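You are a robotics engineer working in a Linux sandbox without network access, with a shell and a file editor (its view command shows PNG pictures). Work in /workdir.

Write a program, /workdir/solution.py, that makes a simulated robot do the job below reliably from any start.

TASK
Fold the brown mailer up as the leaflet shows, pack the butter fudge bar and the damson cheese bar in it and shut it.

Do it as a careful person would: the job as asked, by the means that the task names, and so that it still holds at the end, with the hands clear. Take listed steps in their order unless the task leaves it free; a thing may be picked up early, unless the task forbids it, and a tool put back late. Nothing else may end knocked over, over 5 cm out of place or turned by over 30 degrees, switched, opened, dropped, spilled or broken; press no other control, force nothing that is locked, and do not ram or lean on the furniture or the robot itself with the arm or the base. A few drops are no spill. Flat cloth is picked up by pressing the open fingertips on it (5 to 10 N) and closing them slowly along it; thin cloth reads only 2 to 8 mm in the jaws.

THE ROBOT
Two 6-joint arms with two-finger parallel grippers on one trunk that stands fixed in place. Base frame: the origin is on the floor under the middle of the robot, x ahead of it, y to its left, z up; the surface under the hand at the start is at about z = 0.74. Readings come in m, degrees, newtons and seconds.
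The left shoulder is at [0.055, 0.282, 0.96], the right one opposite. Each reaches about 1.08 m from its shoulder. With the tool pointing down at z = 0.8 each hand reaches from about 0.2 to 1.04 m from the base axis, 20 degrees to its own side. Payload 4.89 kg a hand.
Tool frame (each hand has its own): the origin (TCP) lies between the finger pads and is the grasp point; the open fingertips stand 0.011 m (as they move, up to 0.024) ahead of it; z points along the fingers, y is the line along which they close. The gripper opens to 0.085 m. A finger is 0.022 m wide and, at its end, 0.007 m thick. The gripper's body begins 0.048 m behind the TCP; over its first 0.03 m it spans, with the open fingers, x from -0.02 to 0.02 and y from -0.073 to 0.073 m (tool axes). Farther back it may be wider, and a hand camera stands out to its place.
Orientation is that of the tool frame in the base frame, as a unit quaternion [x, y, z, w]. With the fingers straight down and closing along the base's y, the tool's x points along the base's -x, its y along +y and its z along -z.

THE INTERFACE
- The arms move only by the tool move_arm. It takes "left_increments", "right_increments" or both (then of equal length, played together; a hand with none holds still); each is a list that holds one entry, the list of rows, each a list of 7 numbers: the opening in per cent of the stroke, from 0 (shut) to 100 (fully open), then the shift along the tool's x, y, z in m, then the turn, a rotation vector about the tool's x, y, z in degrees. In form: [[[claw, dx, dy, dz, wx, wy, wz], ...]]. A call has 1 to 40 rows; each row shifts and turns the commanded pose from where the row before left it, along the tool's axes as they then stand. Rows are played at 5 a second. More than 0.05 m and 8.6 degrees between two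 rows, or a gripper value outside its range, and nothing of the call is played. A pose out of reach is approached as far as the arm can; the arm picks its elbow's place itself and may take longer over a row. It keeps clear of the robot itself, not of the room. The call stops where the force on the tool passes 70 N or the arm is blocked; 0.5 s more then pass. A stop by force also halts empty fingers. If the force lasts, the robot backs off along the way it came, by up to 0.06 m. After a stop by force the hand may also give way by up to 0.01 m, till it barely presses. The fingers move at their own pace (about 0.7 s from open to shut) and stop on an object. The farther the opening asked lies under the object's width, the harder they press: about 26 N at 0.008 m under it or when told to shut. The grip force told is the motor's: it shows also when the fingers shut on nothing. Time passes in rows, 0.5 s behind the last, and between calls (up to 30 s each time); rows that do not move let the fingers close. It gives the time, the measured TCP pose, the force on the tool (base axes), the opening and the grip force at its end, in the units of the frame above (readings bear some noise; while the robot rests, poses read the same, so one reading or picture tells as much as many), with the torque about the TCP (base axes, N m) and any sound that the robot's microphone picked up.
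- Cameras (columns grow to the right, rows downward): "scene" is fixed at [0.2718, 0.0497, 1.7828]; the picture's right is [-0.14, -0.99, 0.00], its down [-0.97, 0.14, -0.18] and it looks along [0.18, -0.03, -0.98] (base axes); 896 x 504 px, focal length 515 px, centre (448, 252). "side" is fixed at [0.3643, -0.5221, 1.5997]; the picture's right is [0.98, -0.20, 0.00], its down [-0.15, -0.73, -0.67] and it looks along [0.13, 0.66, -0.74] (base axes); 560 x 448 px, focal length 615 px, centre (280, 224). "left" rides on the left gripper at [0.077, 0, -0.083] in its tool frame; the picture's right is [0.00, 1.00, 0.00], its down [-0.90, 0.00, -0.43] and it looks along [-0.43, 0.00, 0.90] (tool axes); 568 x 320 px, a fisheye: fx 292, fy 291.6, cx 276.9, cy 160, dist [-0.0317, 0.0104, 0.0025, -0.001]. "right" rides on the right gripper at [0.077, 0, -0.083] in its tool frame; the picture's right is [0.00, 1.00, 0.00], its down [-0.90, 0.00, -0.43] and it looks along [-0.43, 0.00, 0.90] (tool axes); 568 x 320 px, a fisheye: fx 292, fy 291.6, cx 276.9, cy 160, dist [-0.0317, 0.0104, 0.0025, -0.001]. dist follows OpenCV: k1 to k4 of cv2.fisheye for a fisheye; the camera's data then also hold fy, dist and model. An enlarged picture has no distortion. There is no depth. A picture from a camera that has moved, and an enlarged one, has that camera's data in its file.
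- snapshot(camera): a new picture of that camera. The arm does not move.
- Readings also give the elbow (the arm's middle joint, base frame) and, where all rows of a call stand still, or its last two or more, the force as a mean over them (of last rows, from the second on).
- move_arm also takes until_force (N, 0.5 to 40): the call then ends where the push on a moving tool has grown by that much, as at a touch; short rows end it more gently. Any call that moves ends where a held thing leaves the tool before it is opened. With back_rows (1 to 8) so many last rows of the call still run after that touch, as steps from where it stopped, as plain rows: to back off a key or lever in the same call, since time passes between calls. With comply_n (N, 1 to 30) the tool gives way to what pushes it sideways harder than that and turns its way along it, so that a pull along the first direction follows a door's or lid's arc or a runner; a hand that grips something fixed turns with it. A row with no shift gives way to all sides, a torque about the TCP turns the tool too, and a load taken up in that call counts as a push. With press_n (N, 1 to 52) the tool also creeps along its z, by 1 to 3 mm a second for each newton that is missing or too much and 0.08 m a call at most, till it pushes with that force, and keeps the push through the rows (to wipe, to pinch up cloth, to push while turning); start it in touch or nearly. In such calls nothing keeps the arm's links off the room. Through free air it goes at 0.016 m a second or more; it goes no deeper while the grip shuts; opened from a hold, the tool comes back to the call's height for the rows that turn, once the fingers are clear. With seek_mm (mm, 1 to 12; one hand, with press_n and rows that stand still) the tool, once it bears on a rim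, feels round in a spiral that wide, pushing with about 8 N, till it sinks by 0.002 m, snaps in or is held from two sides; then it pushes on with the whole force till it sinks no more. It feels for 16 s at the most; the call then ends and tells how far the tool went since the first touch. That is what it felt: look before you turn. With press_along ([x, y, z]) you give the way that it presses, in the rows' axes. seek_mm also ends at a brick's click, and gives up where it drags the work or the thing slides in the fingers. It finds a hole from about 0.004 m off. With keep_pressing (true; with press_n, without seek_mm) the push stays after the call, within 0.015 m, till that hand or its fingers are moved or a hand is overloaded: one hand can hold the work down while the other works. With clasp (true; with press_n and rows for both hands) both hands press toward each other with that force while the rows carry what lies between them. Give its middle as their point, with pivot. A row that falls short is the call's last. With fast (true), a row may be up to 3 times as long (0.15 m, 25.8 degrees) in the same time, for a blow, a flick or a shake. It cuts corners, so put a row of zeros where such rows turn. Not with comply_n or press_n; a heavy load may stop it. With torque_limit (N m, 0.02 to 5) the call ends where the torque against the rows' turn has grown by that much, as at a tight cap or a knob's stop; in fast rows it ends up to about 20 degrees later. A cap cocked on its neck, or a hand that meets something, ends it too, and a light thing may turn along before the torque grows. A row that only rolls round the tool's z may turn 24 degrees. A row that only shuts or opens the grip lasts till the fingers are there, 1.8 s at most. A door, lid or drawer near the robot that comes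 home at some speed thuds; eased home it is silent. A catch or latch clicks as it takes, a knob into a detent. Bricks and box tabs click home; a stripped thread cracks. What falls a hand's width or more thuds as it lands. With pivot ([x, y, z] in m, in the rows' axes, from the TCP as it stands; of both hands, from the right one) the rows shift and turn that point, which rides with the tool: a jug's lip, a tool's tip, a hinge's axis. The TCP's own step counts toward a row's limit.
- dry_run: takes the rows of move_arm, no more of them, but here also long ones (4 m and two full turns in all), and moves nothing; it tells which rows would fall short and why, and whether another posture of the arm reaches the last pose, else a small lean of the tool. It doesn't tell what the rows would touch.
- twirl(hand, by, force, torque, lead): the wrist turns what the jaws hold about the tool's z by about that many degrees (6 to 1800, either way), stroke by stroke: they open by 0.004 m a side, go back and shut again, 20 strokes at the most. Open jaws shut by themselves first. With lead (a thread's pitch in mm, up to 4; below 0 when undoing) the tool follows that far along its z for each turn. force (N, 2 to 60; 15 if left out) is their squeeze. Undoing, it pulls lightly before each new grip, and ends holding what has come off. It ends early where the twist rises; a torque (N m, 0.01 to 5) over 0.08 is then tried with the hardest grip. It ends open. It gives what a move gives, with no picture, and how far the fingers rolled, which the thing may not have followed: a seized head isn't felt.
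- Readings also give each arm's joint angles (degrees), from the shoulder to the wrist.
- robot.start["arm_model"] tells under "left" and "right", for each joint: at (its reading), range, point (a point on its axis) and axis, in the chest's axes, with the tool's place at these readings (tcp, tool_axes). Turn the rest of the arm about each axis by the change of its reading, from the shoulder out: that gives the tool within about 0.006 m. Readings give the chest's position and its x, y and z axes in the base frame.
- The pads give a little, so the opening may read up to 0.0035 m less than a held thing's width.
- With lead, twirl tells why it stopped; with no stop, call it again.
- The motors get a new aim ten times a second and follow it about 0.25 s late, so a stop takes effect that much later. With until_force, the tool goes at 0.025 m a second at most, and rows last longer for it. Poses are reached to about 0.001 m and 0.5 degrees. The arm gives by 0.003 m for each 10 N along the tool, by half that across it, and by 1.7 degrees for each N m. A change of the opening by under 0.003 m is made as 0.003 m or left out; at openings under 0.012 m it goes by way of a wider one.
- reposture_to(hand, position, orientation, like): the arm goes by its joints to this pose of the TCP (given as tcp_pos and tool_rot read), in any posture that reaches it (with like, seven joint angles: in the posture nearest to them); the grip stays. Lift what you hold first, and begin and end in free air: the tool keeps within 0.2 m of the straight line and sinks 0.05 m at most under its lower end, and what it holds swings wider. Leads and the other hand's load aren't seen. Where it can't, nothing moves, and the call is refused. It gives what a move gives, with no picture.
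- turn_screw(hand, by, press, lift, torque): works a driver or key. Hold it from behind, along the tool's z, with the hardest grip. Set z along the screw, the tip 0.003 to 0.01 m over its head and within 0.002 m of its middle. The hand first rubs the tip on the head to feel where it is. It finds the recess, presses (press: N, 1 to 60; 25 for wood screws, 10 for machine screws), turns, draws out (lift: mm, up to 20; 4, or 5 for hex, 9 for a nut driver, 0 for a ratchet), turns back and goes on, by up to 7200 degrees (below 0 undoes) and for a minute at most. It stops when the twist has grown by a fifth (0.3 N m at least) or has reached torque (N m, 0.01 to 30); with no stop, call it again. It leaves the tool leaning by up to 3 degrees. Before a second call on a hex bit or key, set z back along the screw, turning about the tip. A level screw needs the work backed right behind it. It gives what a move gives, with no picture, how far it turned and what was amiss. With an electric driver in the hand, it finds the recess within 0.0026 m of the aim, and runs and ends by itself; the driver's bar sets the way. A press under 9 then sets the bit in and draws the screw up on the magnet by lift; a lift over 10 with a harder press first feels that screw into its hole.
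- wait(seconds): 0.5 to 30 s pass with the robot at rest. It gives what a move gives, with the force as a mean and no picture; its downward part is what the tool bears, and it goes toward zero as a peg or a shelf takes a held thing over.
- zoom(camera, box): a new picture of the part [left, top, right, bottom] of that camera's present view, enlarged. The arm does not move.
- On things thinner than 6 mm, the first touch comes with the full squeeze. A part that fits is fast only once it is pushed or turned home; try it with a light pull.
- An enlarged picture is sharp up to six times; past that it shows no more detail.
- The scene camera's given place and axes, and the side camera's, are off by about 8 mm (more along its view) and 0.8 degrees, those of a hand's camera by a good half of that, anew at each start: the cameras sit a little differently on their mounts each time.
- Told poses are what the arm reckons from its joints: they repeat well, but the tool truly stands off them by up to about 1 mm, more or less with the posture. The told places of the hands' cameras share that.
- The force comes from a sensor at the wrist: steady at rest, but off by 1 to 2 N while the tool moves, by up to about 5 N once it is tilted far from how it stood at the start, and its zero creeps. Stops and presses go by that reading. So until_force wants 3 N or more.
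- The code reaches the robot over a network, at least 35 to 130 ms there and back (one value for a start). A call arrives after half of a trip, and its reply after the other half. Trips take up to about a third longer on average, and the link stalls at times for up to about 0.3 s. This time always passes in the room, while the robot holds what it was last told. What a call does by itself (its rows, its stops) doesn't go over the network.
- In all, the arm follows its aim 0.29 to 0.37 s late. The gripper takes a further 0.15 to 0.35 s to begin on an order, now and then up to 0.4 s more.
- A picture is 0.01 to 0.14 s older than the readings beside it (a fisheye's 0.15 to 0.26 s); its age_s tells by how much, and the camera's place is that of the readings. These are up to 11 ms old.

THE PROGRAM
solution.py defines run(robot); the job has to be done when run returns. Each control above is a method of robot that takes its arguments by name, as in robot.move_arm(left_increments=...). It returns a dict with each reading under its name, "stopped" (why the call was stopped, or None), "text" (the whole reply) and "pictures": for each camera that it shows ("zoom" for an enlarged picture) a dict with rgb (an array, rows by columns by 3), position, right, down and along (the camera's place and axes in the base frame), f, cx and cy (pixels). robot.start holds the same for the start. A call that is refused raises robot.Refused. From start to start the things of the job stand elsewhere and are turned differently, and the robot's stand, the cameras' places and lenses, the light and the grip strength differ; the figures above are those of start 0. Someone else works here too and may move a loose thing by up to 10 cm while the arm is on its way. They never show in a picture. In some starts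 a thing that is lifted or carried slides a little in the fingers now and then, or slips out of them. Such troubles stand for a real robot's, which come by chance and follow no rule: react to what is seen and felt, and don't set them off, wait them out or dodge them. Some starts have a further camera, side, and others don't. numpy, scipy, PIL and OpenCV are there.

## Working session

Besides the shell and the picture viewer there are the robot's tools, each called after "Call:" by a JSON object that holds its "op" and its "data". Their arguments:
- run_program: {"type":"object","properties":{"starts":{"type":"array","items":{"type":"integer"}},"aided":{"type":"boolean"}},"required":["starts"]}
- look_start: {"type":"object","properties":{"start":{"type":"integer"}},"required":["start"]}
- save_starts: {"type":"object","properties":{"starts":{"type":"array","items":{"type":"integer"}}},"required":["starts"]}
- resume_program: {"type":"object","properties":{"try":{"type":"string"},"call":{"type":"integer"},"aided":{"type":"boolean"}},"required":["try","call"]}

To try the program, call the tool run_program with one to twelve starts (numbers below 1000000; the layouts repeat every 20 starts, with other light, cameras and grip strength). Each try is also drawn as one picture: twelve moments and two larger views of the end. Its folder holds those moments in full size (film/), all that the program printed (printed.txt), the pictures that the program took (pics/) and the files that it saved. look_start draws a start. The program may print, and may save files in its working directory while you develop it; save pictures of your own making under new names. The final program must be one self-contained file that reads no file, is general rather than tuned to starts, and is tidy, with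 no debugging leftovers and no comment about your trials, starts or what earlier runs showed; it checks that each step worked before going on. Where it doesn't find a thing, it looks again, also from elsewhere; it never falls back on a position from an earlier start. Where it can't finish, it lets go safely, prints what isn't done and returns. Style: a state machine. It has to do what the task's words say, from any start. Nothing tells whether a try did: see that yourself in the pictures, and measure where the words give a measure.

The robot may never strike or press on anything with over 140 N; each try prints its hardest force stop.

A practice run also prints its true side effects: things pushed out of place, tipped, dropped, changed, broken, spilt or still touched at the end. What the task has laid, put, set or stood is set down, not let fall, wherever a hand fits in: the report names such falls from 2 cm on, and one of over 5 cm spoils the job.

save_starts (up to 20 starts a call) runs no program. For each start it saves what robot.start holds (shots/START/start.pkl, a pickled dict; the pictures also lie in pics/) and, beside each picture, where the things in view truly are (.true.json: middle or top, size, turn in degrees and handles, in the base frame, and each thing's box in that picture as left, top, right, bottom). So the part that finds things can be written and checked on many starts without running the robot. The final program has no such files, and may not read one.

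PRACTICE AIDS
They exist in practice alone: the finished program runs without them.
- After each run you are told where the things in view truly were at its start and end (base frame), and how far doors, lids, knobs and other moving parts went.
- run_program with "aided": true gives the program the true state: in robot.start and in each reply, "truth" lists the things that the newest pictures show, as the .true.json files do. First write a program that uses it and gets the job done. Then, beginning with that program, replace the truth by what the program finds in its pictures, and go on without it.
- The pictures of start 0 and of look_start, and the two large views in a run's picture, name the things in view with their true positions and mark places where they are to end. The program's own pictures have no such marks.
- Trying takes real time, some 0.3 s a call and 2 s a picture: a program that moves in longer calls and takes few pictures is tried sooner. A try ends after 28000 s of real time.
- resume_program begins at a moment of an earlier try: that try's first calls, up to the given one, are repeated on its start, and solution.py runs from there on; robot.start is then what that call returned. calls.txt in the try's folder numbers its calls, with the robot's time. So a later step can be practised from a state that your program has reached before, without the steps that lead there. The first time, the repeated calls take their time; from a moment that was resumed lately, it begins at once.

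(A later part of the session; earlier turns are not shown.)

```bash
cd /workdir; cat dv.sh sm.sh seg.sh; ls dev; ls runs/035_start0; ls runs/035_start0/film; tail -n 3 runs/035_start*/log.txt | cut -c1-200
```

```text
#!/bin/bash
# dv.sh 'python settings' [state file]  -> solution.py with dev wrapper
cd /workdir/dev && cat core.py dbg.py see.py job.py w.py > ../solution.py; cd ..
echo "$1" >> solution.py
if [ -n "$2" ]; then echo "W.resume='$(base64 -w0 $2)'" >> solution.py; fi
python3 -m py_compile solution.py
#!/bin/bash
# compact per-state summary of a run
cd /workdir; n=${1:-$(ls runs | tail -1 | cut -d_ -f1)}; date
for d in runs/${n}_start${2:-*}; do echo "#### $d"; grep -vE '^[0-9]+s |mounts|TEXT|^Not done' $d/log.txt | sed -E "s/ try0//; s/ call ([0-9]+) t=[0-9]+ cpu=[0-9]+/ #\1/; s/  fit#[0-9]+ (.) n[0-9] moved [-0-9.]+ err/ \1/; s/  gauge / /; s/ true /|/; s/[(']//g; s/, /,/g; s/\)//g" | cut -c1-170 | tr '\n' ';' | sed 's/;Could/\n  COULD/g; s/==//g'; echo; done
#!/bin/bash
# seg.sh 031_start13 'raise front try0' [width] : log lines of one state
awk -v s="== $2" 'index($0,"== ")==1{p=index($0,s)==1} p' /workdir/runs/$1/log.txt | sed -E 's/TEXT.*allow a turn[^\/]*\/[^\/]*\//TEXT/; s/\(the readings.*measured one//' | cut -c1-${3:-170}
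col.py
core.py
dbg.py
e1.py
e2.py
e3.py
e4.py
e5.py
e6.py
e7.py
e8.py
e9.py
fold.py
fold_old.py
job.py
job_031b.py
k1.py
k2.py
k3.py
k4.py
k5.py
k6.py
lay.py
lib0.py
lib1.py
lid.py
loc.py
off.py
rect.py
rect2.py
rj.py
see.py
sim.py
t1.py
t2.py
t3.py
tr.py
v1.py
v2.py
v3.py
v4.py
v5.py
v6.py
v7.py
v8.py
vdbg.py
w.py
calls.txt
film
film.png
log.txt
pics
printed.txt
solution.py
state_0000_survey.pk
state_0010_lay_out.pk
state_0068_raise_front.pk
state_0086_raise_back.pk
state_0117_set_back.pk
state_0133_set_front.pk
state_0142_right_ears.pk
state_0151_left_ears.pk
state_0170_raise_left.pk
state_0170_square.pk
state_0191_lock_left.pk
state_0201_raise_right.pk
state_0222_lock_right.pk
state_0233_pack_fudge.pk
state_0268_pack_damson.pk
state_0296_fold_tuck.pk
state_0302_right_wing.pk
state_0309_left_wing.pk
state_0327_shut.pk
00_0s.png
01_25s.png
02_60s.png
03_89s.png
04_115s.png
05_146s.png
06_212s.png
07_274s.png
08_346s.png
09_430s.png
10_598s.png
11_697s.png
==> runs/035_start0/log.txt <==
  fit#350 b n2 moved 1.2 err 0.1,-1.7,0.1
  gauge lid 90 true 91.2
The mailer is folded, packed and shut.

==> runs/035_start1/log.txt <==
  fit#313 b n2 moved 1.1 err 0.3,0.2,0.5
  gauge lid 90 true 91.3
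The mailer is folded, packed and shut.

==> runs/035_start10/log.txt <==
  fit#315 b n2 moved 1.2 err 1.9,-0.9,0.2
  gauge lid 90 true 90.4
The mailer is folded, packed and shut.

==> runs/035_start11/log.txt <==
  fit#332 b n2 moved 1.6 err -1.7,-0.8,-0.1
  gauge lid 90 true 90.9
The mailer is folded, packed and shut.

==> runs/035_start12/log.txt <==
  fit#372 b n2 moved 1.6 err -0.8,-0.9,0.7
  gauge lid 90 true 90.8
The mailer is folded, packed and shut.

==> runs/035_start13/log.txt <==
  fit#356 b n2 moved 1.5 err -0.8,-0.6,-0.3
  gauge lid 90 true 91.2
The mailer is folded, packed and shut.

==> runs/035_start14/log.txt <==
  fit#337 b n2 moved 2.3 err 0.8,-0.6,-0.3
  gauge lid 90 true 91.3
The mailer is folded, packed and shut.

==> runs/035_start15/log.txt <==
  fit#323 b n2 moved 1.5 err 0.0,-0.9,-0.4
  gauge lid 90 true 91.2
The mailer is folded, packed and shut.

==> runs/035_start19/log.txt <==
  fit#332 b n2 moved 2.0 err 0.3,-1.5,0.8
  gauge lid 90 true 90.2
The mailer is folded, packed and shut.

==> runs/035_start3/log.txt <==
  fit#315 b n2 moved 1.4 err 0.3,-1.2,-0.4
  gauge lid 90 true 91.2
The mailer is folded, packed and shut.

==> runs/035_start4/log.txt <==
  fit#323 b n2 moved 2.4 err 0.4,-1.3,0.3
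  gauge lid 90 true 91.2
The mailer is folded, packed and shut.

==> runs/035_start8/log.txt <==
  fit#321 b n2 moved 2.3 err 0.8,-0.1,1.2
  gauge lid 90 true 90.8
The mailer is folded, packed and shut.
```

```bash
cd /workdir; grep -HE "inbox|side |TEXT|STOP" runs/035_start*/log.txt | sed -E 's/runs\/035_//; s/\/log.txt//; s/\(the readings.*measured one//' | cut -c1-190 | grep -v "until" | head -120; cat dev/w.py
```

```text
start0:29s r(277,131,7) o46 STOP touch |  @-1,0,1 y0 
start0:41s l(-164,80,1) STOP touch |  @-0,0,1 y0 
start0:43s r(164,-80,0) e-1,-1,5 F-1.4,-2.3,13.2 STOP touch |  @-0,0,1 y0 
start0:64s l(-163,79,1) F0.3,0.0,1.8 STOP touch |  @-0,0,2 y0 
start0:65s r(164,-81,1) F-0.5,-2.6,0.0 STOP touch |  @-0,0,2 y0 
start0:84s l(-163,-79,1) F0.8,0.6,0.8 STOP touch |  @-1,1,2 y0 
start0:86s r(164,81,-0) F-0.7,-0.1,1.2 STOP touch |  @-1,1,2 y0 
start0:105s l(-163,-79,1) F0.8,-0.0,1.3 STOP touch |  @-0,1,2 y-0 
start0:106s r(165,80,0) STOP touch |  @-0,1,2 y-0 
start0:122s l(-29,70,8) o85 STOP touch |  @-1,-1,2 y-0 
start0:131s [lF47] r(30,-114,3) F-0.5,-1.1,0.5 o40 STOP touch |  @-1,-1,1 y-0 
start0:159s l(-29,181,8) o85 STOP touch |  @-1,0,2 y-0 
start0:168s [lF41] r(25,291,3) F-0.6,0.5,1.8 o41 STOP touch |  @-1,0,2 y-0 
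start0:190s l(-190,1,9) o85 STOP touch | TF66 @-1,-3,2 y-0 
start0:215s l(-189,0,9) o85 STOP touch | BW59 FW48 @-1,0,2 y-0 
start0:307s r(190,0,8) F-0.9,-0.0,2.1 o85 STOP touch | BW84 FW83 RBE83 RFE82 @-1,-0,1 y-0 
start0:352s r(35,-12,7) F-1.6,-0.4,1.1 STOP touch | BW84 FW85 LBE83 LFE83 RBE83 RFE82 @-1,-1,1 y-0 
start0:360s l(-221,1,4) o40 [rF37] STOP touch | BW84 FW85 LBE83 LFE83 RBE83 RFE82 @-1,-1,1 y-0 
start0:  side -1 40/1/18 true 89/11/18
start0:  side -1 90/86/94 true 90/88/92
start0:417s l(-36,-12,8) F0.0,0.0,1.7 STOP touch | BW88 FW88 LBE90 LFE90 LIW92 LOW90 LWT88 RBE83 RFE82 @-0,0,1 y-1 
start0:424s [lF35] r(221,-1,3) o40 STOP touch | BW88 FW88 LBE90 LFE90 LIW92 LOW90 LWT88 RFE82 @-0,0,1 y-1 
start0:  side 1 40/1/18 true 0old/13/15
start0:  side 1 90/86/94 true 90/93/86
start0:484s r(93,-24,69) F-0.9,-0.1,1.6 o50 STOP touch | BW89 FW89 LWT88 RBE90 RFE90 RIW86 ROW90 RWT93 TF3 @-0,1,1 y-0 
start0:511s l(-15,2,10) o47 [rF35] STOP touch | BW89 FW89 LBE90 LFE90 LIW92 LOW90 LWT88 RBE90 RFE90 RIW86 ROW90 RWT93 @-1,1,1 y-0 b(-15,3,13 y-0) 
start0:  inbox#267 True [1521, 0]
start0:538s l(-92,-26,71) o50 STOP touch | BW89 FW89 LBE90 LFE90 LIW92 LOW90 LWT88 RWT93 TF3 @-1,0,1 y-0 b(-49,2,13 y1) 
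start0:564s [lF36] r(17,2,11) F-1.0,-0.3,-0.8 o46 STOP touch | BW90 FW90 LBE90 LFE90 LIW92 LOW90 LWT88 RBE90 RFE90 RIW86 ROW90 RWT93 @-1,0,1 y-0 b(-49,3,13 y1) d(17,2,13 y-0) 
start0:  inbox#295 True [1510, 1414]
start0:630s r(93,-24,69) F-1.3,-0.0,1.7 o50 STOP touch | BW90 FW90 LWT88 L2 RBE90 RFE90 RIW86 RLW91 ROW90 RWT93 TF38 @-0,-0,1 y0 b(-49,3,13 y1) d(17,2,13 y0) 
start0:672s r(97,-24,68) F-1.1,-0.3,1.0 o50 STOP touch | BW90 FW90 LLW91 LWT88 RBE90 RFE90 RIW86 RLW91 ROW90 RWT93 TF38 @-0,-0,1 y0 b(-49,3,13 y1) d(17,2,13 y0) 
start1:19s l(-164,81,2) STOP touch |  @1,-1,1 y-0 
start1:21s r(163,-80,0) STOP touch |  @1,-1,1 y-0 
start1:44s l(-165,81,2) STOP touch |  @0,-1,1 y0 
start1:45s r(164,-79,1) STOP touch |  @0,-1,1 y0 
start1:62s l(-30,70,8) F-0.5,-1.2,1.8 o85 STOP touch |  @0,-2,2 y0 
start1:72s [lF50] r(30,-113,1) o40 STOP touch |  @0,-2,1 y0 
start1:101s l(-30,179,9) F-0.1,-1.1,1.2 o85 STOP touch |  @1,-1,2 y-0 
start1:110s [lF42] r(25,291,4) o40 STOP touch |  @1,-1,2 y-0 
start1:132s l(-190,-0,9) F-0.3,-0.8,1.6 o86 STOP touch | FW48 TF67 @-1,-4,2 y-0 
start1:157s l(-189,0,9) F-0.5,-0.9,1.1 o85 STOP touch | BW59 FW48 @-1,-1,2 y0 
start1:247s r(191,-1,8) F-0.1,0.2,1.7 o85 STOP touch | BW83 FW85 RBE84 RFE82 @-1,-2,2 y0 
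start1:292s r(35,-12,7) STOP touch | BW84 FW85 LBE86 LFE83 RBE84 RFE82 @-1,-1,1 y0 
start1:299s l(-220,-1,4) o40 [rF34] STOP touch | BW84 FW85 LBE86 LFE83 RBE84 RFE82 @-1,-1,1 y0 
start1:  side -1 40/1/18 true 90/12/15
start1:  side -1 90/86/94 true 90/92/88
start1:358s l(-34,-12,8) STOP touch | BW88 FW88 LBE90 LFE90 LIW88 LOW90 LWT92 RBE84 RFE82 @-0,-1,1 y-0 
start1:366s [lF34] r(221,-1,3) o40 STOP touch | BW88 FW88 LBE90 LFE90 LIW88 LOW90 LWT92 RFE82 @-0,-1,1 y-0 
start1:  side 1 40/1/18 true 0old/12/15
start1:  side 1 90/86/94 true 90/93/86
start1:423s r(93,-25,70) o50 STOP touch | BW89 FW89 LWT92 RBE90 RFE90 RIW86 ROW90 RWT93 @-0,-1,1 y-0 
start1:448s l(-15,2,10) F0.9,0.5,-1.1 o47 [rF35] STOP touch | BW89 FW89 LBE90 LFE90 LIW88 LOW90 LWT92 RBE90 RFE90 RIW86 ROW90 RWT93 @-0,-1,1 y-0 b(-16,2,13 y1) 
start1:  inbox#230 True [1475, 0]
start1:475s l(-93,-25,71) F-0.6,-1.0,0.7 o50 STOP touch | BW89 FW89 LBE90 LFE90 LIW88 LOW90 LWT92 RWT93 @-0,-2,1 y-0 b(-50,1,13 y1) 
start1:501s [lF36] r(18,0,10) o46 STOP touch | BW89 FW89 LBE90 LFE90 LIW88 LOW90 LWT92 RBE90 RFE90 RIW86 ROW90 RWT93 @-0,-2,2 y-0 b(-50,1,13 y1) d(17,2,13 y-0) 
start1:  inbox#258 True [1442, 1538]
start1:566s r(94,-25,70) F0.3,0.5,1.3 o50 STOP touch | BW90 FW90 LWT92 RBE90 RFE90 RIW87 RLW91 ROW90 RWT93 TF38 @-1,-1,1 y-1 b(-50,2,13 y0) d(17,3,13 y-1) 
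start1:607s r(97,-24,69) F0.5,-0.6,2.3 o50 STOP touch | BW90 FW90 LLW91 LWT92 RBE90 RFE90 RIW87 RLW91 ROW90 RWT93 TF38 @-0,-1,1 y-1 b(-50,2,13 y0) d(17,3,13 y-1) 
start10:28s r(304,150,7) F-0.3,-0.2,1.3 o46 STOP touch |  @-2,0,1 y-0 
start10:41s l(-164,79,-0) F-0.1,-0.5,1.2 STOP touch |  @-1,0,1 y-0 
start10:43s r(164,-80,1) STOP touch |  @-1,0,1 y-0 
start10:62s l(-31,70,7) F-0.3,0.2,2.1 o85 STOP touch |  @-1,-0,2 y-0 
start10:72s [lF46] r(30,-113,1) o40 STOP touch |  @-1,-0,1 y-0 
start10:102s l(-30,180,7) F-0.2,-0.0,2.7 o85 STOP touch |  @-1,-0,2 y-0 
start10:111s [lF42] r(25,291,4) o40 STOP touch |  @-1,-0,2 y-0 
start10:134s l(-189,1,8) F-0.6,0.1,2.4 o85 STOP touch | FW48 TF66 @-1,-3,2 y-0 
start10:161s l(-189,-0,8) F-0.7,0.2,2.6 o85 STOP touch | BW59 FW48 @-1,0,2 y-0 
start10:257s r(190,-0,8) F-0.7,1.2,0.1 o85 STOP touch | BW85 FW84 RBE83 RFE84 @-1,-0,2 y-1 
start10:304s r(35,-12,7) F-0.6,1.2,0.9 STOP touch | BW84 FW85 LBE86 LFE83 RBE83 RFE84 @-0,0,1 y-1 
start10:311s l(-220,-1,3) o40 [rF36] STOP touch | BW84 FW85 LBE86 LFE83 RBE83 RFE84 @-0,0,1 y-1 
start10:  side -1 40/1/18 true 87/12/19
start10:  side -1 90/86/94 true 90/92/88
start10:371s l(-35,-14,7) STOP touch | BW88 FW88 LBE90 LFE90 LIW88 LOW90 LWT92 RBE83 RFE84 @0,-1,1 y-0 
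start10:378s [lF36] r(220,-1,4) o41 STOP touch | BW88 FW87 LBE90 LFE90 LIW88 LOW90 LWT92 RBE83 @0,-1,1 y-0 
start10:  side 1 40/1/18 true 0old/12/19
start10:  side 1 90/86/94 true 90/92/87
start10:438s r(92,-23,70) F-0.2,1.3,0.5 o50 STOP touch | BW89 FW89 LWT92 RBE90 RFE90 RIW87 ROW90 RWT92 @-1,0,1 y-0 
start10:466s l(-15,1,10) o47 [rF35] STOP touch | BW89 FW89 LBE90 LFE90 LIW88 LOW90 LWT92 RBE90 RFE90 RIW87 ROW90 RWT92 @-1,0,1 y-0 b(-15,2,13 y-0) 
start10:  inbox#232 True [1474, 0]
start10:495s l(-93,-24,70) F-0.8,0.2,1.8 o50 STOP touch | BW89 FW89 LBE90 LFE90 LIW88 LOW90 LWT92 RWT92 @-1,-0,1 y-0 b(-48,2,13 y-3) 
start10:518s [lF35] r(17,1,11) o46 STOP touch | BW89 FW89 LBE90 LFE90 LIW88 LOW90 LWT92 RBE90 RFE90 RIW87 ROW90 RWT92 @-1,-0,1 y-0 b(-48,2,13 y-3) d(17,1,13 y-0) 
start10:  inbox#260 True [1421, 1444]
start10:586s r(93,-24,70) F-0.3,1.3,0.4 o50 STOP touch | BW90 FW90 LWT92 RBE90 RFE90 RIW87 RLW91 ROW90 RWT92 TF38 @-2,-1,1 y0 b(-49,2,13 y-4) d(17,1,13 y0) 
start10:630s r(97,-24,68) F-0.9,1.4,0.2 o50 STOP touch | BW90 FW90 LLW91 LWT92 L2 RBE90 RFE90 RIW87 RLW91 ROW90 RWT92 TF38 @-2,0,1 y-0 b(-49,2,13 y-4) d(17,0,13 y-0) 
start11:26s l(-331,-33,6) o46 STOP touch |  @1,0,1 y-0 
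start11:38s l(-164,-81,0) STOP touch |  @1,-0,1 y-0 
start11:40s r(164,79,1) STOP touch |  @1,-0,1 y-0 
start11:58s l(-164,81,0) STOP touch |  @1,1,2 y0 
start11:60s r(165,-80,1) STOP touch |  @1,1,2 y0 
start11:76s l(-30,70,7) F0.8,0.3,1.7 o85 STOP touch |  @1,0,2 y1 
start11:85s [lF46] r(30,-113,1) o40 STOP touch |  @1,0,1 y1 
start11:114s l(-30,180,7) F0.6,0.4,1.1 o85 STOP touch |  @1,-0,2 y0 
start11:122s [lF42] r(25,291,4) F-1.6,0.7,0.6 o40 STOP touch |  @1,-0,2 y0 
start11:144s l(-190,-0,8) o85 STOP touch | FW48 TF67 @0,-2,2 y0 
start11:170s l(-190,1,8) F0.8,0.8,1.1 o85 STOP touch | BW59 FW48 @0,0,2 y0 
start11:258s r(189,1,8) F0.9,-1.7,-0.7 o85 STOP touch | BW83 FW84 RBE83 RFE83 @-0,-1,2 y0 
start11:303s r(35,-12,7) STOP touch | BW83 FW85 LBE86 LFE83 RBE83 RFE83 @0,0,1 y0 
start11:310s l(-220,-0,3) o40 [rF34] STOP touch | BW83 FW85 LBE86 LFE83 RBE83 RFE83 @0,0,1 y0 
start11:  side -1 40/1/18 true 90/12/16
start11:  side -1 90/86/94 true 90/90/90
start11:366s l(-36,-12,7) STOP touch | BW88 FW88 LBE90 LFE90 LIW90 LOW90 LWT90 RBE83 RFE83 @2,-0,2 y0 
start11:374s [lF36] r(220,-2,4) o40 STOP touch | BW88 FW87 LBE90 LFE90 LIW90 LOW90 LWT90 RFE83 @2,-0,1 y0 
start11:  side 1 40/1/18 true 90/11/17
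start11:  side 1 90/86/94 true 90/93/87
start11:434s r(93,-24,71) o50 STOP touch | BW89 FW89 LIW90 LWT90 RBE90 RFE90 RIW87 ROW90 RWT93 @1,1,1 y0 
start11:456s l(-15,0,10) o46 [rF35] STOP touch | BW89 FW89 LBE90 LFE90 LIW90 LOW90 LWT90 RBE90 RFE90 RIW87 ROW90 RWT93 @1,1,2 y0 b(-14,0,13 y0) 
start11:  inbox#245 True [1486, 0]
start11:483s l(-94,-25,70) o50 STOP touch | BW89 FW89 LBE90 LFE90 LIW90 LOW90 LWT90 RWT93 @1,-0,1 y0 b(-48,-1,13 y1) 
start11:510s [lF36] r(17,1,11) F-0.4,0.2,-2.4 o46 STOP touch | BW90 FW90 LBE90 LFE90 LIW90 LOW90 LWT90 RBE90 RFE90 RIW87 ROW90 RWT93 @1,-0,1 y0 b(-48,-1,13 y1) d(18,1,13 y0) 
start11:  inbox#277 True [1522, 1554]
start11:576s r(93,-25,71) F0.3,-1.0,-1.0 o50 STOP touch | BW90 FW90 LWT90 RBE90 RFE90 RIW87 RLW91 ROW90 RWT93 TF37 @2,0,1 y0 b(-48,-0,13 y0) d(19,3,13 y0) 
start11:618s r(97,-24,69) F0.5,-1.0,-1.3 o50 STOP touch | BW90 FW90 LLW93 LWT90 RBE90 RFE90 RIW87 RLW91 ROW90 RWT93 TF37 @1,-0,1 y0 b(-49,-1,13 y0) d(18,2,13 y0) 
start12:34s r(212,261,7) o46 STOP touch |  @1,1,1 y-1 
start12:46s l(-165,79,1) STOP touch |  @-0,1,1 y-1 
start12:48s r(165,-80,1) STOP touch |  @-0,1,1 y-1 
start12:71s l(-167,79,1) STOP touch |  @-0,0,2 y-1 
start12:73s r(162,-79,1) STOP touch |  @-0,0,2 y-1 
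start12:92s l(-166,80,0) STOP touch |  @-0,1,2 y-0 
start12:94s r(163,-79,1) STOP touch |  @-0,1,2 y-0 

# ---- dev wrapper: logs vision against truth, saves the job at each state, can stop or resume
import pickle as _pk, base64 as _b64, zlib as _zl, time as _tm
import builtins as _bi
def print(*a,**k):
    with open('log.txt','a') as f: _bi.print(*a,file=f,**k)
class W: stop=None; resume=None; first=None; calls=0; last={}; edit=None; moves=False
class _Proxy:
    def __init__(s,r): s._r=r; s.start=r.start; s.Refused=r.Refused; truth(r.start)
    def __getattr__(s,n):
        f=getattr(s._r,n)
        def call(*a,**k):
            r=f(*a,**k); W.calls+=1; T=truth(r); W.last.update({n:(W.calls,t) for n,t in T.items()}); return r
        return call
def _tname(n):
    S={-1:'left',1:'right'}
    if isinstance(n,str): return {'front':'front wall','back':'back wall','lid':'lid','tuck':'tuck flap'}[n]
    return S[n[1]]+' '+{'ear':('front ear' if n[-1]<0 else 'back ear'),'wing':'lid wing','outer':'outer wall','top':'wall top','inner':'inner wall'}[n[0]]
def _err(f,name='brown mailer',half=False):
    if name not in W.last or f is None: return '?' if f else 'None'
    c,t=W.last[name]; e=Frame(t['centre'][0]*1000,t['centre'][1]*1000,t['yaw']); d=e.local(f.origin); a=wrap(f.yaw-e.yaw)
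    if half: a=wrap(2*a)/2
    return f"{d[0]:.1f},{d[1]:.1f},{a:.1f}"+('' if W.calls-c<4 else f'(old{W.calls-c})')
_fit=fit
def fit(views,shape,frame,angles,*a,**k):
    r=_fit(views,shape,frame,angles,*a,**k)
    n='brown mailer' if shape is MAILER else FUDGE.name if shape is FUDGE.shape else DAMSON.name
    print(f"  fit#{W.calls} {n[0]} n{len(views)} moved {apart(r,frame) if r else -1:.1f} err {_err(r,n,shape is not MAILER)}")
    if r and shape is MAILER: Dbg.B=r
    return r
_gauge=Job.gauge
def gauge(s,name,*a,**k):
    r=_gauge(s,name,*a,**k); c,t=W.last.get(_tname(name),(0,{}))
    print(f"  gauge {name} {r:.0f} true {t.get('now','?')}"+('' if W.calls-c<4 else f'(old{W.calls-c})')); return r
Job.gauge=gauge
_ss=Job.side_state
def side_state(s,side,states):
    r=_ss(s,side,states); g=[W.last.get(_tname((p,side)),(0,{})) for p in('outer','top','inner')]
    print(f"  side {side} {r[0]:.0f}/{r[1]}/{r[2]} true "+'/'.join(f"{t.get('now',-1):.0f}"+('' if W.calls-c<4 else 'old') for c,t in g)); return r
Job.side_state=side_state
_sib=Job.shows_in_box
def sib(s,hand,bar):
    r=_sib(s,hand,bar); view=s.eyes.snap(NAME[hand])
    level = np.dstack([*np.meshgrid(np.arange(-80, 81, 2), np.arange(-40, 55, 2)), np.full((48, 81), 23)])
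    print(f"  inbox#{W.calls}",r,[int(4*sample(view.colours[c], view.project(s.box.world(level))).sum()) for c in('yellow','purple')]); return r or not s.attempt
Job.shows_in_box=sib
_ms=View.moved_since
def ms(s,e):
    r=_ms(s,e); n=np.count_nonzero(cv2.erode((e.colours["card"]&s.colours["table"]).astype(np.uint8),np.ones((3,3),np.uint8)))
    if n>5: print('  bared',n)
    return r
View.moved_since=ms
def _dump(job,name):
    d={k:v for k,v in job.__dict__.items() if k not in('rig','eyes','bars','table','box','holder')}
    fr=lambda f:None if f is None else (*f.origin[:2],f.yaw,f.origin[2])
    d.update(_box=fr(job.box),_bars={b.name:fr(f) for b,f in job.bars.items()},_holder=job.holder and (job.holder[0],tuple(job.holder[1])),_mounts=job.eyes.mounts,_tints=job.eyes.tints,
      _table=job.table and {k:(np.round(v).astype(np.int16) if getattr(v,'ndim',0)==2 else v) for k,v in job.table.__dict__.items()},_aim={h:tuple(p) for h,p in job.rig.aim.items()},_calls=W.calls,_name=name)
    open(f"state_{W.calls:04d}_{name.replace(' ','_')}.pk",'wb').write(_zl.compress(_pk.dumps(d)))
def _load(job,blob):
    d=_pk.loads(_zl.decompress(_b64.b64decode(blob)))
    job.__dict__.update({k:v for k,v in d.items() if k[0]!='_'})
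    job.box=Dbg.B=Frame(*d['_box']); job.bars={b:Frame(*d['_bars'][b.name]) for b in (FUDGE,DAMSON) if b.name in d['_bars']}
    job.holder=d['_holder'] and (d['_holder'][0],next(h for h in globals().values() if isinstance(h,Hold) and h[:2]==d['_holder'][1][:2]))
    for k,v in d['_mounts'].items(): job.eyes.mounts[k][:]=v
    job.eyes.tints=d['_tints']; job.table=Table.__new__(Table); job.table.__dict__.update({k:(v.astype(float)) for k,v in d['_table'].items()})
    job.rig.aim={h:Pose(*p) for h,p in d['_aim'].items()}; W.calls=d['_calls']; return d['_name']
_init=Job.__init__
def _mk(name,state):
    def act(job,*a):
        if name==W.stop: raise SystemExit
        print(f"== {name} try{job.attempt} call {W.calls} t={job.rig.reply['time']:.0f} cpu={_tm.process_time()-W.cpu:.0f}"); _dump(job,name)
        r=state.action(job,*a)
        if name=='survey':
            print('  mounts',{k:np.round(v,2).tolist() for k,v in job.eyes.mounts.items()}); print('  edge',job.table.line[0].round(3),job.table.line[1].round(),'bars',[_err(f,b.name,True) for b,f in job.bars.items()])
        if name in('survey','lay out'): print('  box',job.box.origin[:2],round(job.box.yaw,1),'unease',round(job.unease(job.box),2),'clear',round(job.table.clearance(MAILER.place(job.box,{})[0])))
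        return r
    return state._replace(action=act)
for _n in STATES: STATES[_n]=_mk(_n,STATES[_n])
_run=run; ATTEMPTS=2
def run(robot):
    W.cpu=_tm.process_time(); Dbg.quiet=not W.moves
    if W.resume:
        def init(job,r):
            _init(job,r); n=_load(job,W.resume); STATES['survey']=State('resume',lambda j:W.edit and W.edit(j),(),W.first or n)
        Job.__init__=init
    try: _run(_Proxy(robot))
    except SystemExit: print('stopped at',W.stop,'call',W.calls)
```

View /workdir/runs/035_start13/film.png

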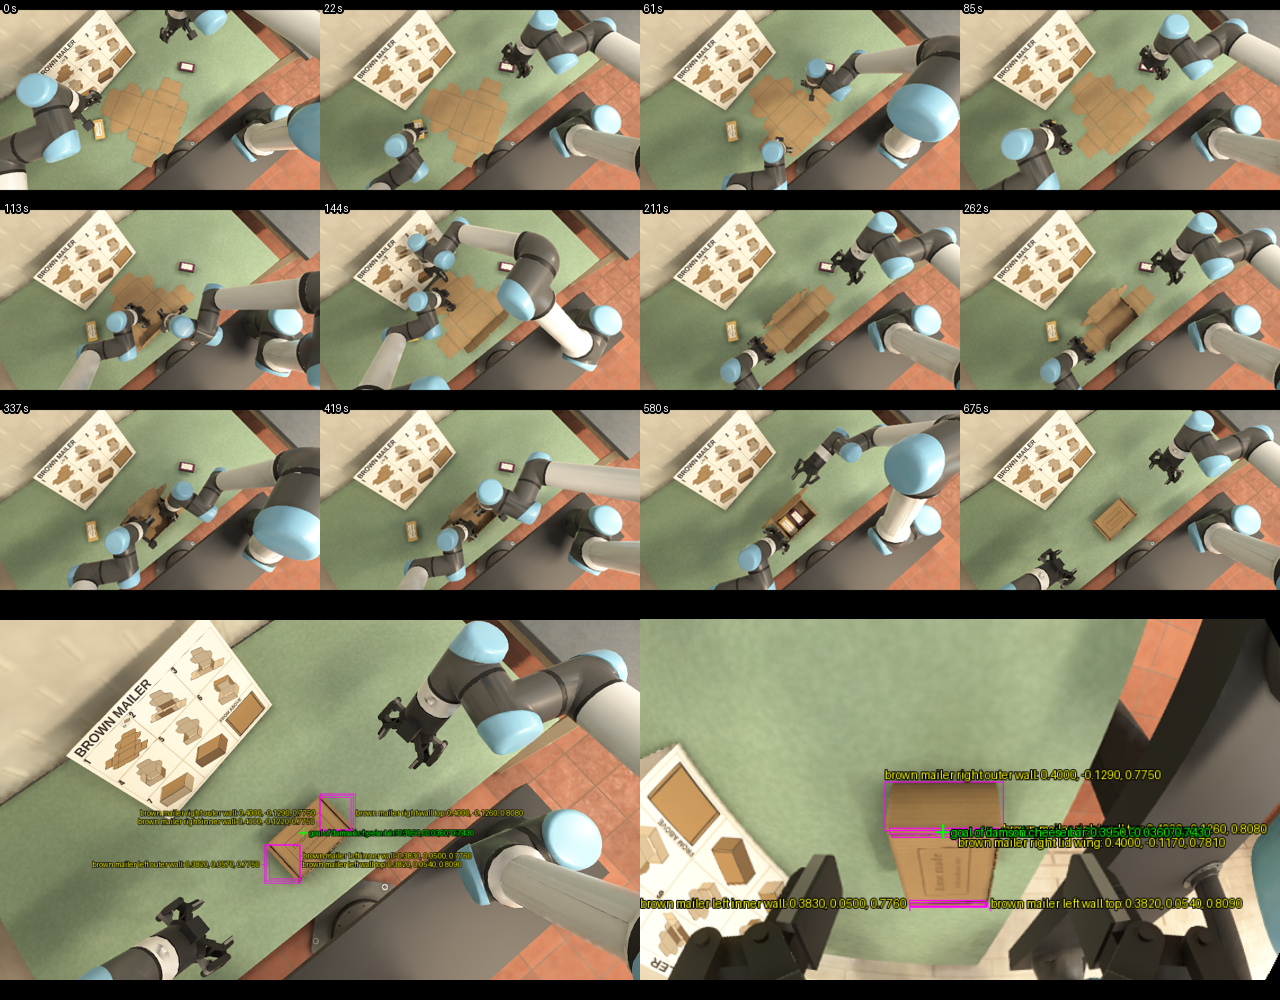

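```bash
cd /workdir; grep -H "inbox" runs/035_start*/log.txt | sed -E 's/runs\/035_//; s/\/log.txt//' | tr '\n' ';'; echo; ./seg.sh 035_start12 'pack fudge' 150 | cut -c1-130; ./seg.sh 035_start14 'pack fudge try0' 150 | cut -c1-130
```

```text
start0:  inbox#267 True [1521, 0];start0:  inbox#295 True [1510, 1414];start1:  inbox#230 True [1475, 0];start1:  inbox#258 True [1442, 1538];start10:  inbox#232 True [1474, 0];start10:  inbox#260 True [1421, 1444];start11:  inbox#245 True [1486, 0];start11:  inbox#277 True [1522, 1554];start12:  inbox#264 False [0, 0];start12:  inbox#289 True [1441, 0];start12:  inbox#317 True [1391, 1455];start13:  inbox#273 True [1561, 0];start13:  inbox#301 True [1492, 1416];start14:  inbox#225 False [0, 0];start14:  inbox#254 True [1514, 0];start14:  inbox#282 True [1376, 1225];start15:  inbox#240 True [1516, 0];start15:  inbox#268 True [1482, 1319];start19:  inbox#249 True [1531, 0];start19:  inbox#277 True [1610, 1556];start3:  inbox#232 True [1514, 0];start3:  inbox#260 True [1519, 1545];start4:  inbox#236 True [1388, 0];start4:  inbox#268 True [1594, 1446];start8:  inbox#238 True [1468, 0];start8:  inbox#266 True [1440, 1428];
== pack fudge try0 call 228 t=468 cpu=12
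470s l(-70,-15,108) | BW89 FW89 LBE90 LFE90 LIW88 LOW90 LWT92 RWT93 @2,0,1 y0 
474s l(-255,-10,215) o85 r(256,-11,216) e1,-1,1 o85 | LBE90 LFE90 LIW88 LOW90 LWT92 RBE90 RFE90 RIW87 ROW90 RWT93 @2,0,1 y0 
  fit#232 b n2 moved 2.0 err -1.5,-0.9,0.4
476s r(132,-25,168) o50 | BW89 FW89 LWT92 RBE90 RFE90 RIW87 ROW90 RWT93 @1,1,1 y-0 
478s r(94,-25,85) e1,-1,-0 o50 | BW89 FW89 LWT92 RBE90 RFE90 RIW87 ROW90 RWT93 @1,1,1 y-0 
480s r(94,-25,70) F0.8,-1.2,1.6 o50 STOP touch | BW89 FW89 LWT92 RBE90 RFE90 RIW87 ROW90 RWT93 @1,1,1 y-0 
482s r(94,-24,70) e1,-2,15 F1.5,-5.7,37.5 o54 | BW89 FW89 LIW88 LWT92 RBE90 RFE90 RIW87 ROW90 RWT93 @1,1,2 y-0 
486s l(-313,216,140) o80 [rF35] | BW89 FW89 LIW88 LWT92 RBE90 RFE90 RIW87 ROW90 RWT93 @1,1,2 y-0 
  fit#240 b n1 moved 9.5 err 2.3,1.5,0.0
488s l(-317,223,46) o80 [rF35] | BW89 FW89 LIW88 LWT92 RBE90 RFE90 RIW87 ROW90 RWT93 @1,1,2 y-0 
  fit#242 b n1 moved 0.9 err 1.8,0.8,0.0
489s l(-318,224,32) o80 [rF36] | BW89 FW89 LIW88 LWT92 RBE90 RFE90 RIW87 ROW90 RWT93 @1,1,2 y-0 
491s l(-318,223,8) o80 [rF35] | BW89 FW89 LIW88 LWT92 RBE90 RFE90 RIW87 ROW90 RWT93 @1,1,2 y-0 
493s l(-318,223,7) o47 [rF35] | BW89 FW89 LIW88 LWT92 RBE90 RFE90 RIW87 ROW90 RWT93 @1,1,2 y-0 
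496s l(-318,223,23) F-0.8,-1.6,3.5 o43 [rF35] | BW89 FW89 LIW88 LWT92 RBE90 RFE90 RIW87 ROW90 RWT93 @1,1,2 y-0 
499s l(-215,-0,22) o43 [rF35] | FW89 LBE90 LFE90 LIW88 LOW90 LWT92 RBE90 RFE90 RIW87 ROW90 RWT93 @1,1,2 y-0 
Could not pack the butter fudge bar: the butter fudge bar slipped.
502s l(-215,-24,112) o57 [rF35] | BW89 FW89 LOW90 LWT92 RBE90 RFE90 RIW87 ROW90 RWT93 @1,1,2 y-0 
503s l(-215,-25,250) o57 [rF35] | BW89 FW89 LIW88 LWT92 RBE90 RFE90 RIW87 ROW90 RWT93 @1,1,2 y-0 
507s l(-255,-10,215) o85 [rF35] | BW89 FW89 LWT92 RBE90 RFE90 RIW87 ROW90 RWT93 @1,1,2 y-0 
509s r(133,-23,169) o50 | BW89 FW89 LWT92 RBE90 RFE90 RIW87 ROW90 RWT93 @1,1,1 y-0 
== pack fudge try1 call 253 t=509 cpu=12
511s l(-255,-10,215) o85 r(254,-10,215) o85 | LBE90 LFE90 LIW88 LOW90 LWT92 RBE90 RFE90 RIW87 ROW90 RWT93 @1,1,1 y-0 
  fit#256 b n2 moved 1.2 err -1.5,0.3,0.4
513s r(132,-24,168) o50 | BW89 FW89 LWT92 RBE90 RFE90 RIW87 ROW90 RWT93 @1,-0,1 y-0 
515s r(93,-24,86) o50 | BW89 FW89 LWT92 RBE90 RFE90 RIW87 ROW90 RWT93 @1,-0,1 y-0 
517s r(93,-24,71) o50 STOP touch | BW89 FW89 LIW88 LWT92 RBE90 RFE90 RIW87 ROW90 RWT93 @1,-0,1 y-0 
519s r(93,-23,70) e-0,-2,14 F-0.4,-4.5,34.8 o53 | BW89 FW89 LIW88 LWT92 RBE90 RFE90 RIW87 ROW90 RWT93 @1,-0,2 y-0 
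523s l(-12,-11,131) o50 [rF35] | FW89 LIW88 LWT92 RBE90 RFE90 RIW87 ROW90 RWT93 @1,1,2 y-0 
  inbox#264 False [0, 0]
526s l(-255,-11,215) o85 [rF35] | BW89 FW89 LIW88 LWT92 RBE90 RFE90 RIW87 ROW90 RWT93 @1,1,2 y-0 
530s l(-215,-2,140) o80 [rF35] | BW89 FW89 LOW90 LWT92 RBE90 RFE90 RIW87 ROW90 RWT93 @1,1,2 y-0 
  fit#267 b n1 moved -1.0 err None
531s l(-215,-2,140) o80 [rF35] | BW89 FW89 LOW90 LWT92 RBE90 RFE90 RIW87 ROW90 RWT93 @1,1,2 y-0 
533s l(-247,71,140) o80 [rF34] | BW89 FW89 LWT92 RBE90 RFE90 RIW87 ROW90 RWT93 @1,1,2 y-0 
  fit#271 b n1 moved 9.3 err 2.9,1.9,0.7
535s l(-248,76,45) o80 [rF34] | BW89 FW89 LBE90 LOW90 RBE90 RFE90 RIW87 ROW90 RWT93 @1,1,2 y-0 
  fit#273 b n1 moved 1.0 err 2.4,1.3,0.8
536s l(-248,76,32) o80 [rF34] | BW89 FW89 LBE90 LOW90 RBE90 RFE90 RIW87 ROW90 RWT93 @1,1,2 y-0 
538s l(-248,76,7) o80 [rF34] | BW89 FW89 LBE90 LIW88 LOW90 RBE90 RFE90 RIW87 ROW90 RWT93 @1,1,2 y-0 
540s l(-248,76,7) o47 [rF34] | BW89 FW89 LBE90 LOW90 RBE90 RFE90 RIW87 ROW90 RWT93 @1,1,2 y-0 
541s l(-248,76,23) o47 [rF34] | BW89 FW89 LBE90 LOW90 RBE90 RFE90 RIW87 ROW90 RWT93 @1,1,2 y-0 
543s l(-215,-1,23) F-0.9,0.7,-1.6 o47 [rF34] | FW89 LBE90 LFE90 LIW88 LOW90 LWT92 RBE90 RFE90 RIW87 ROW90 RWT93 @1,1,2 y-0 
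  fit#279 b n1 moved 1.7 err 1.0,1.5,0.3
546s l(-14,-1,93) F-0.1,-0.4,-1.4 o47 [rF35] | BW89 FW89 LIW88 LOW90 LWT92 RBE90 RFE90 RIW87 ROW90 RWT93 @1,1,2 y-0 b(-14,3,96 y-0
551s l(-15,1,10) o47 [rF34] STOP touch | BW89 FW89 LBE90 LFE90 LIW88 LOW90 LWT92 RBE90 RFE90 RIW87 ROW90 RWT93 @1,1,1 y-0 b(-14,4,
553s l(-15,-0,13) o56 [rF34] | BW89 FW89 LBE90 LFE90 LIW88 LOW90 LWT92 RBE90 RFE90 RIW87 ROW90 RWT93 @1,1,2 y-0 b(-14,4,13 y-0) 
555s l(-15,0,100) o56 [rF34] | BW89 FW89 LIW88 LWT92 RBE90 RFE90 RIW87 ROW90 RWT93 @1,1,2 y-0 b(-14,4,13 y-0) 
557s l(26,2,33) [rF34] | BW89 FW89 LIW88 LOW90 LWT92 RBE90 RFE90 RIW87 ROW90 RWT93 @1,1,1 y-0 b(-14,4,13 y-0) 
559s l(26,2,11) [rF34] | BW89 FW89 LFE90 LIW88 LOW90 RBE90 RFE90 RIW87 ROW90 RWT93 @1,1,1 y-0 b(-14,4,13 y-0) 
561s l(-13,2,11) [rF35] | BW89 FW89 LBE90 LFE90 LIW88 LOW90 LWT92 RBE90 RFE90 RIW87 ROW90 RWT93 @1,1,1 y-0 b(-49,3,13 y1) 
563s l(-9,-0,100) [rF34] | BW89 FW89 LIW88 LWT92 RBE90 RFE90 RIW87 ROW90 RWT93 @1,1,1 y-0 b(-49,3,13 y1) 
564s l(-12,-10,130) o50 [rF36] | FW89 LIW88 LWT92 RBE90 RFE90 RIW87 ROW90 RWT93 @1,1,1 y-0 b(-49,3,13 y1) 
  inbox#289 True [1441, 0]
567s l(-170,-39,161) o50 [rF37] | BW89 FW89 LFE90 LWT92 RBE90 RFE90 RIW87 ROW90 RWT93 @1,1,1 y-0 b(-49,3,13 y1) 
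== pack fudge try0 call 189 t=394 cpu=8
396s l(-70,-15,107) | BW89 FW89 LBE90 LFE90 LIW88 LOW90 LWT91 RWT92 TF2 @0,-0,1 y1 
400s l(-254,-10,215) o85 r(255,-9,216) e-1,1,1 o85 | LBE90 LFE90 LIW88 LOW90 LWT91 RBE90 RFE90 RIW87 ROW90 RWT92 @0,-0,1 y1 
  fit#193 b n2 moved 1.8 err 0.8,0.5,-0.5
401s r(132,-23,168) o50 | BW89 FW89 LWT91 RBE90 RFE90 RIW87 ROW90 RWT92 TF2 @-1,-1,1 y0 
403s r(93,-23,85) F1.1,0.9,-0.4 o50 | BW89 FW89 LWT91 RBE90 RFE90 RIW87 ROW90 RWT92 TF2 @-1,-1,1 y0 
405s r(93,-23,70) F0.6,1.2,0.2 o50 STOP touch | BW89 FW89 LWT91 RBE90 RFE90 RIW87 ROW90 RWT92 TF2 @-1,-1,1 y0 
408s r(93,-22,70) e0,-1,15 F0.4,-3.4,36.4 o53 | BW89 FW89 LWT91 RBE90 RFE90 RIW87 ROW90 RWT92 TF2 @-1,-1,2 y0 
414s l(-435,85,141) o80 [rF36] | BW89 FW89 LIW88 LWT91 RBE90 RFE90 RIW87 ROW90 RWT92 TF2 @-1,-1,2 y0 
  fit#201 b n1 moved 10.7 err -0.4,-0.5,-0.5
415s l(-440,86,45) o80 [rF36] | BW89 FW89 LIW88 LWT91 RBE90 RFE90 RIW87 ROW90 RWT92 TF2 @-1,-1,2 y0 
  fit#203 b n1 moved 0.3 err -0.1,-0.4,-0.5
416s l(-441,86,32) o80 [rF36] | BW89 FW89 LIW88 LWT91 RBE90 RFE90 RIW87 ROW90 RWT92 TF2 @-1,-1,2 y0 
418s l(-441,86,8) o80 [rF36] | BW89 FW89 LIW88 LWT91 RBE90 RFE90 RIW87 ROW90 RWT92 TF2 @-1,-1,2 y0 
421s l(-441,86,8) o47 [rF36] | BW89 FW89 LIW88 LWT91 RBE90 RFE90 RIW87 ROW90 RWT92 TF2 @-1,0,2 y0 
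423s l(-441,87,23) F0.3,1.3,0.8 o44 [rF36] | BW89 FW89 LIW88 LWT91 RBE90 RFE90 RIW87 ROW90 RWT92 TF2 @-1,0,2 y0 
426s l(-215,0,22) o44 [rF36] | FW89 LBE90 LFE90 LIW88 LOW90 LWT91 RBE90 RFE90 RIW87 ROW90 RWT92 @-1,0,2 y0 
Could not pack the butter fudge bar: the butter fudge bar slipped.
430s l(-216,-24,111) o58 [rF36] | BW89 FW89 LOW90 LWT91 RBE90 RFE90 RIW87 ROW90 RWT92 @-1,0,2 y0 
432s l(-215,-23,251) o58 [rF36] | BW89 FW89 LIW88 LWT91 RBE90 RFE90 RIW87 ROW90 RWT92 TF2 @-1,0,2 y0 
436s l(-254,-9,215) o85 [rF36] | BW89 FW89 LWT91 RBE90 RFE90 RIW87 ROW90 RWT92 TF2 @-1,0,2 y0 
438s r(131,-22,169) o50 | BW89 FW89 LWT91 RBE90 RFE90 RIW87 ROW90 RWT92 TF2 @-1,0,1 y0 
```

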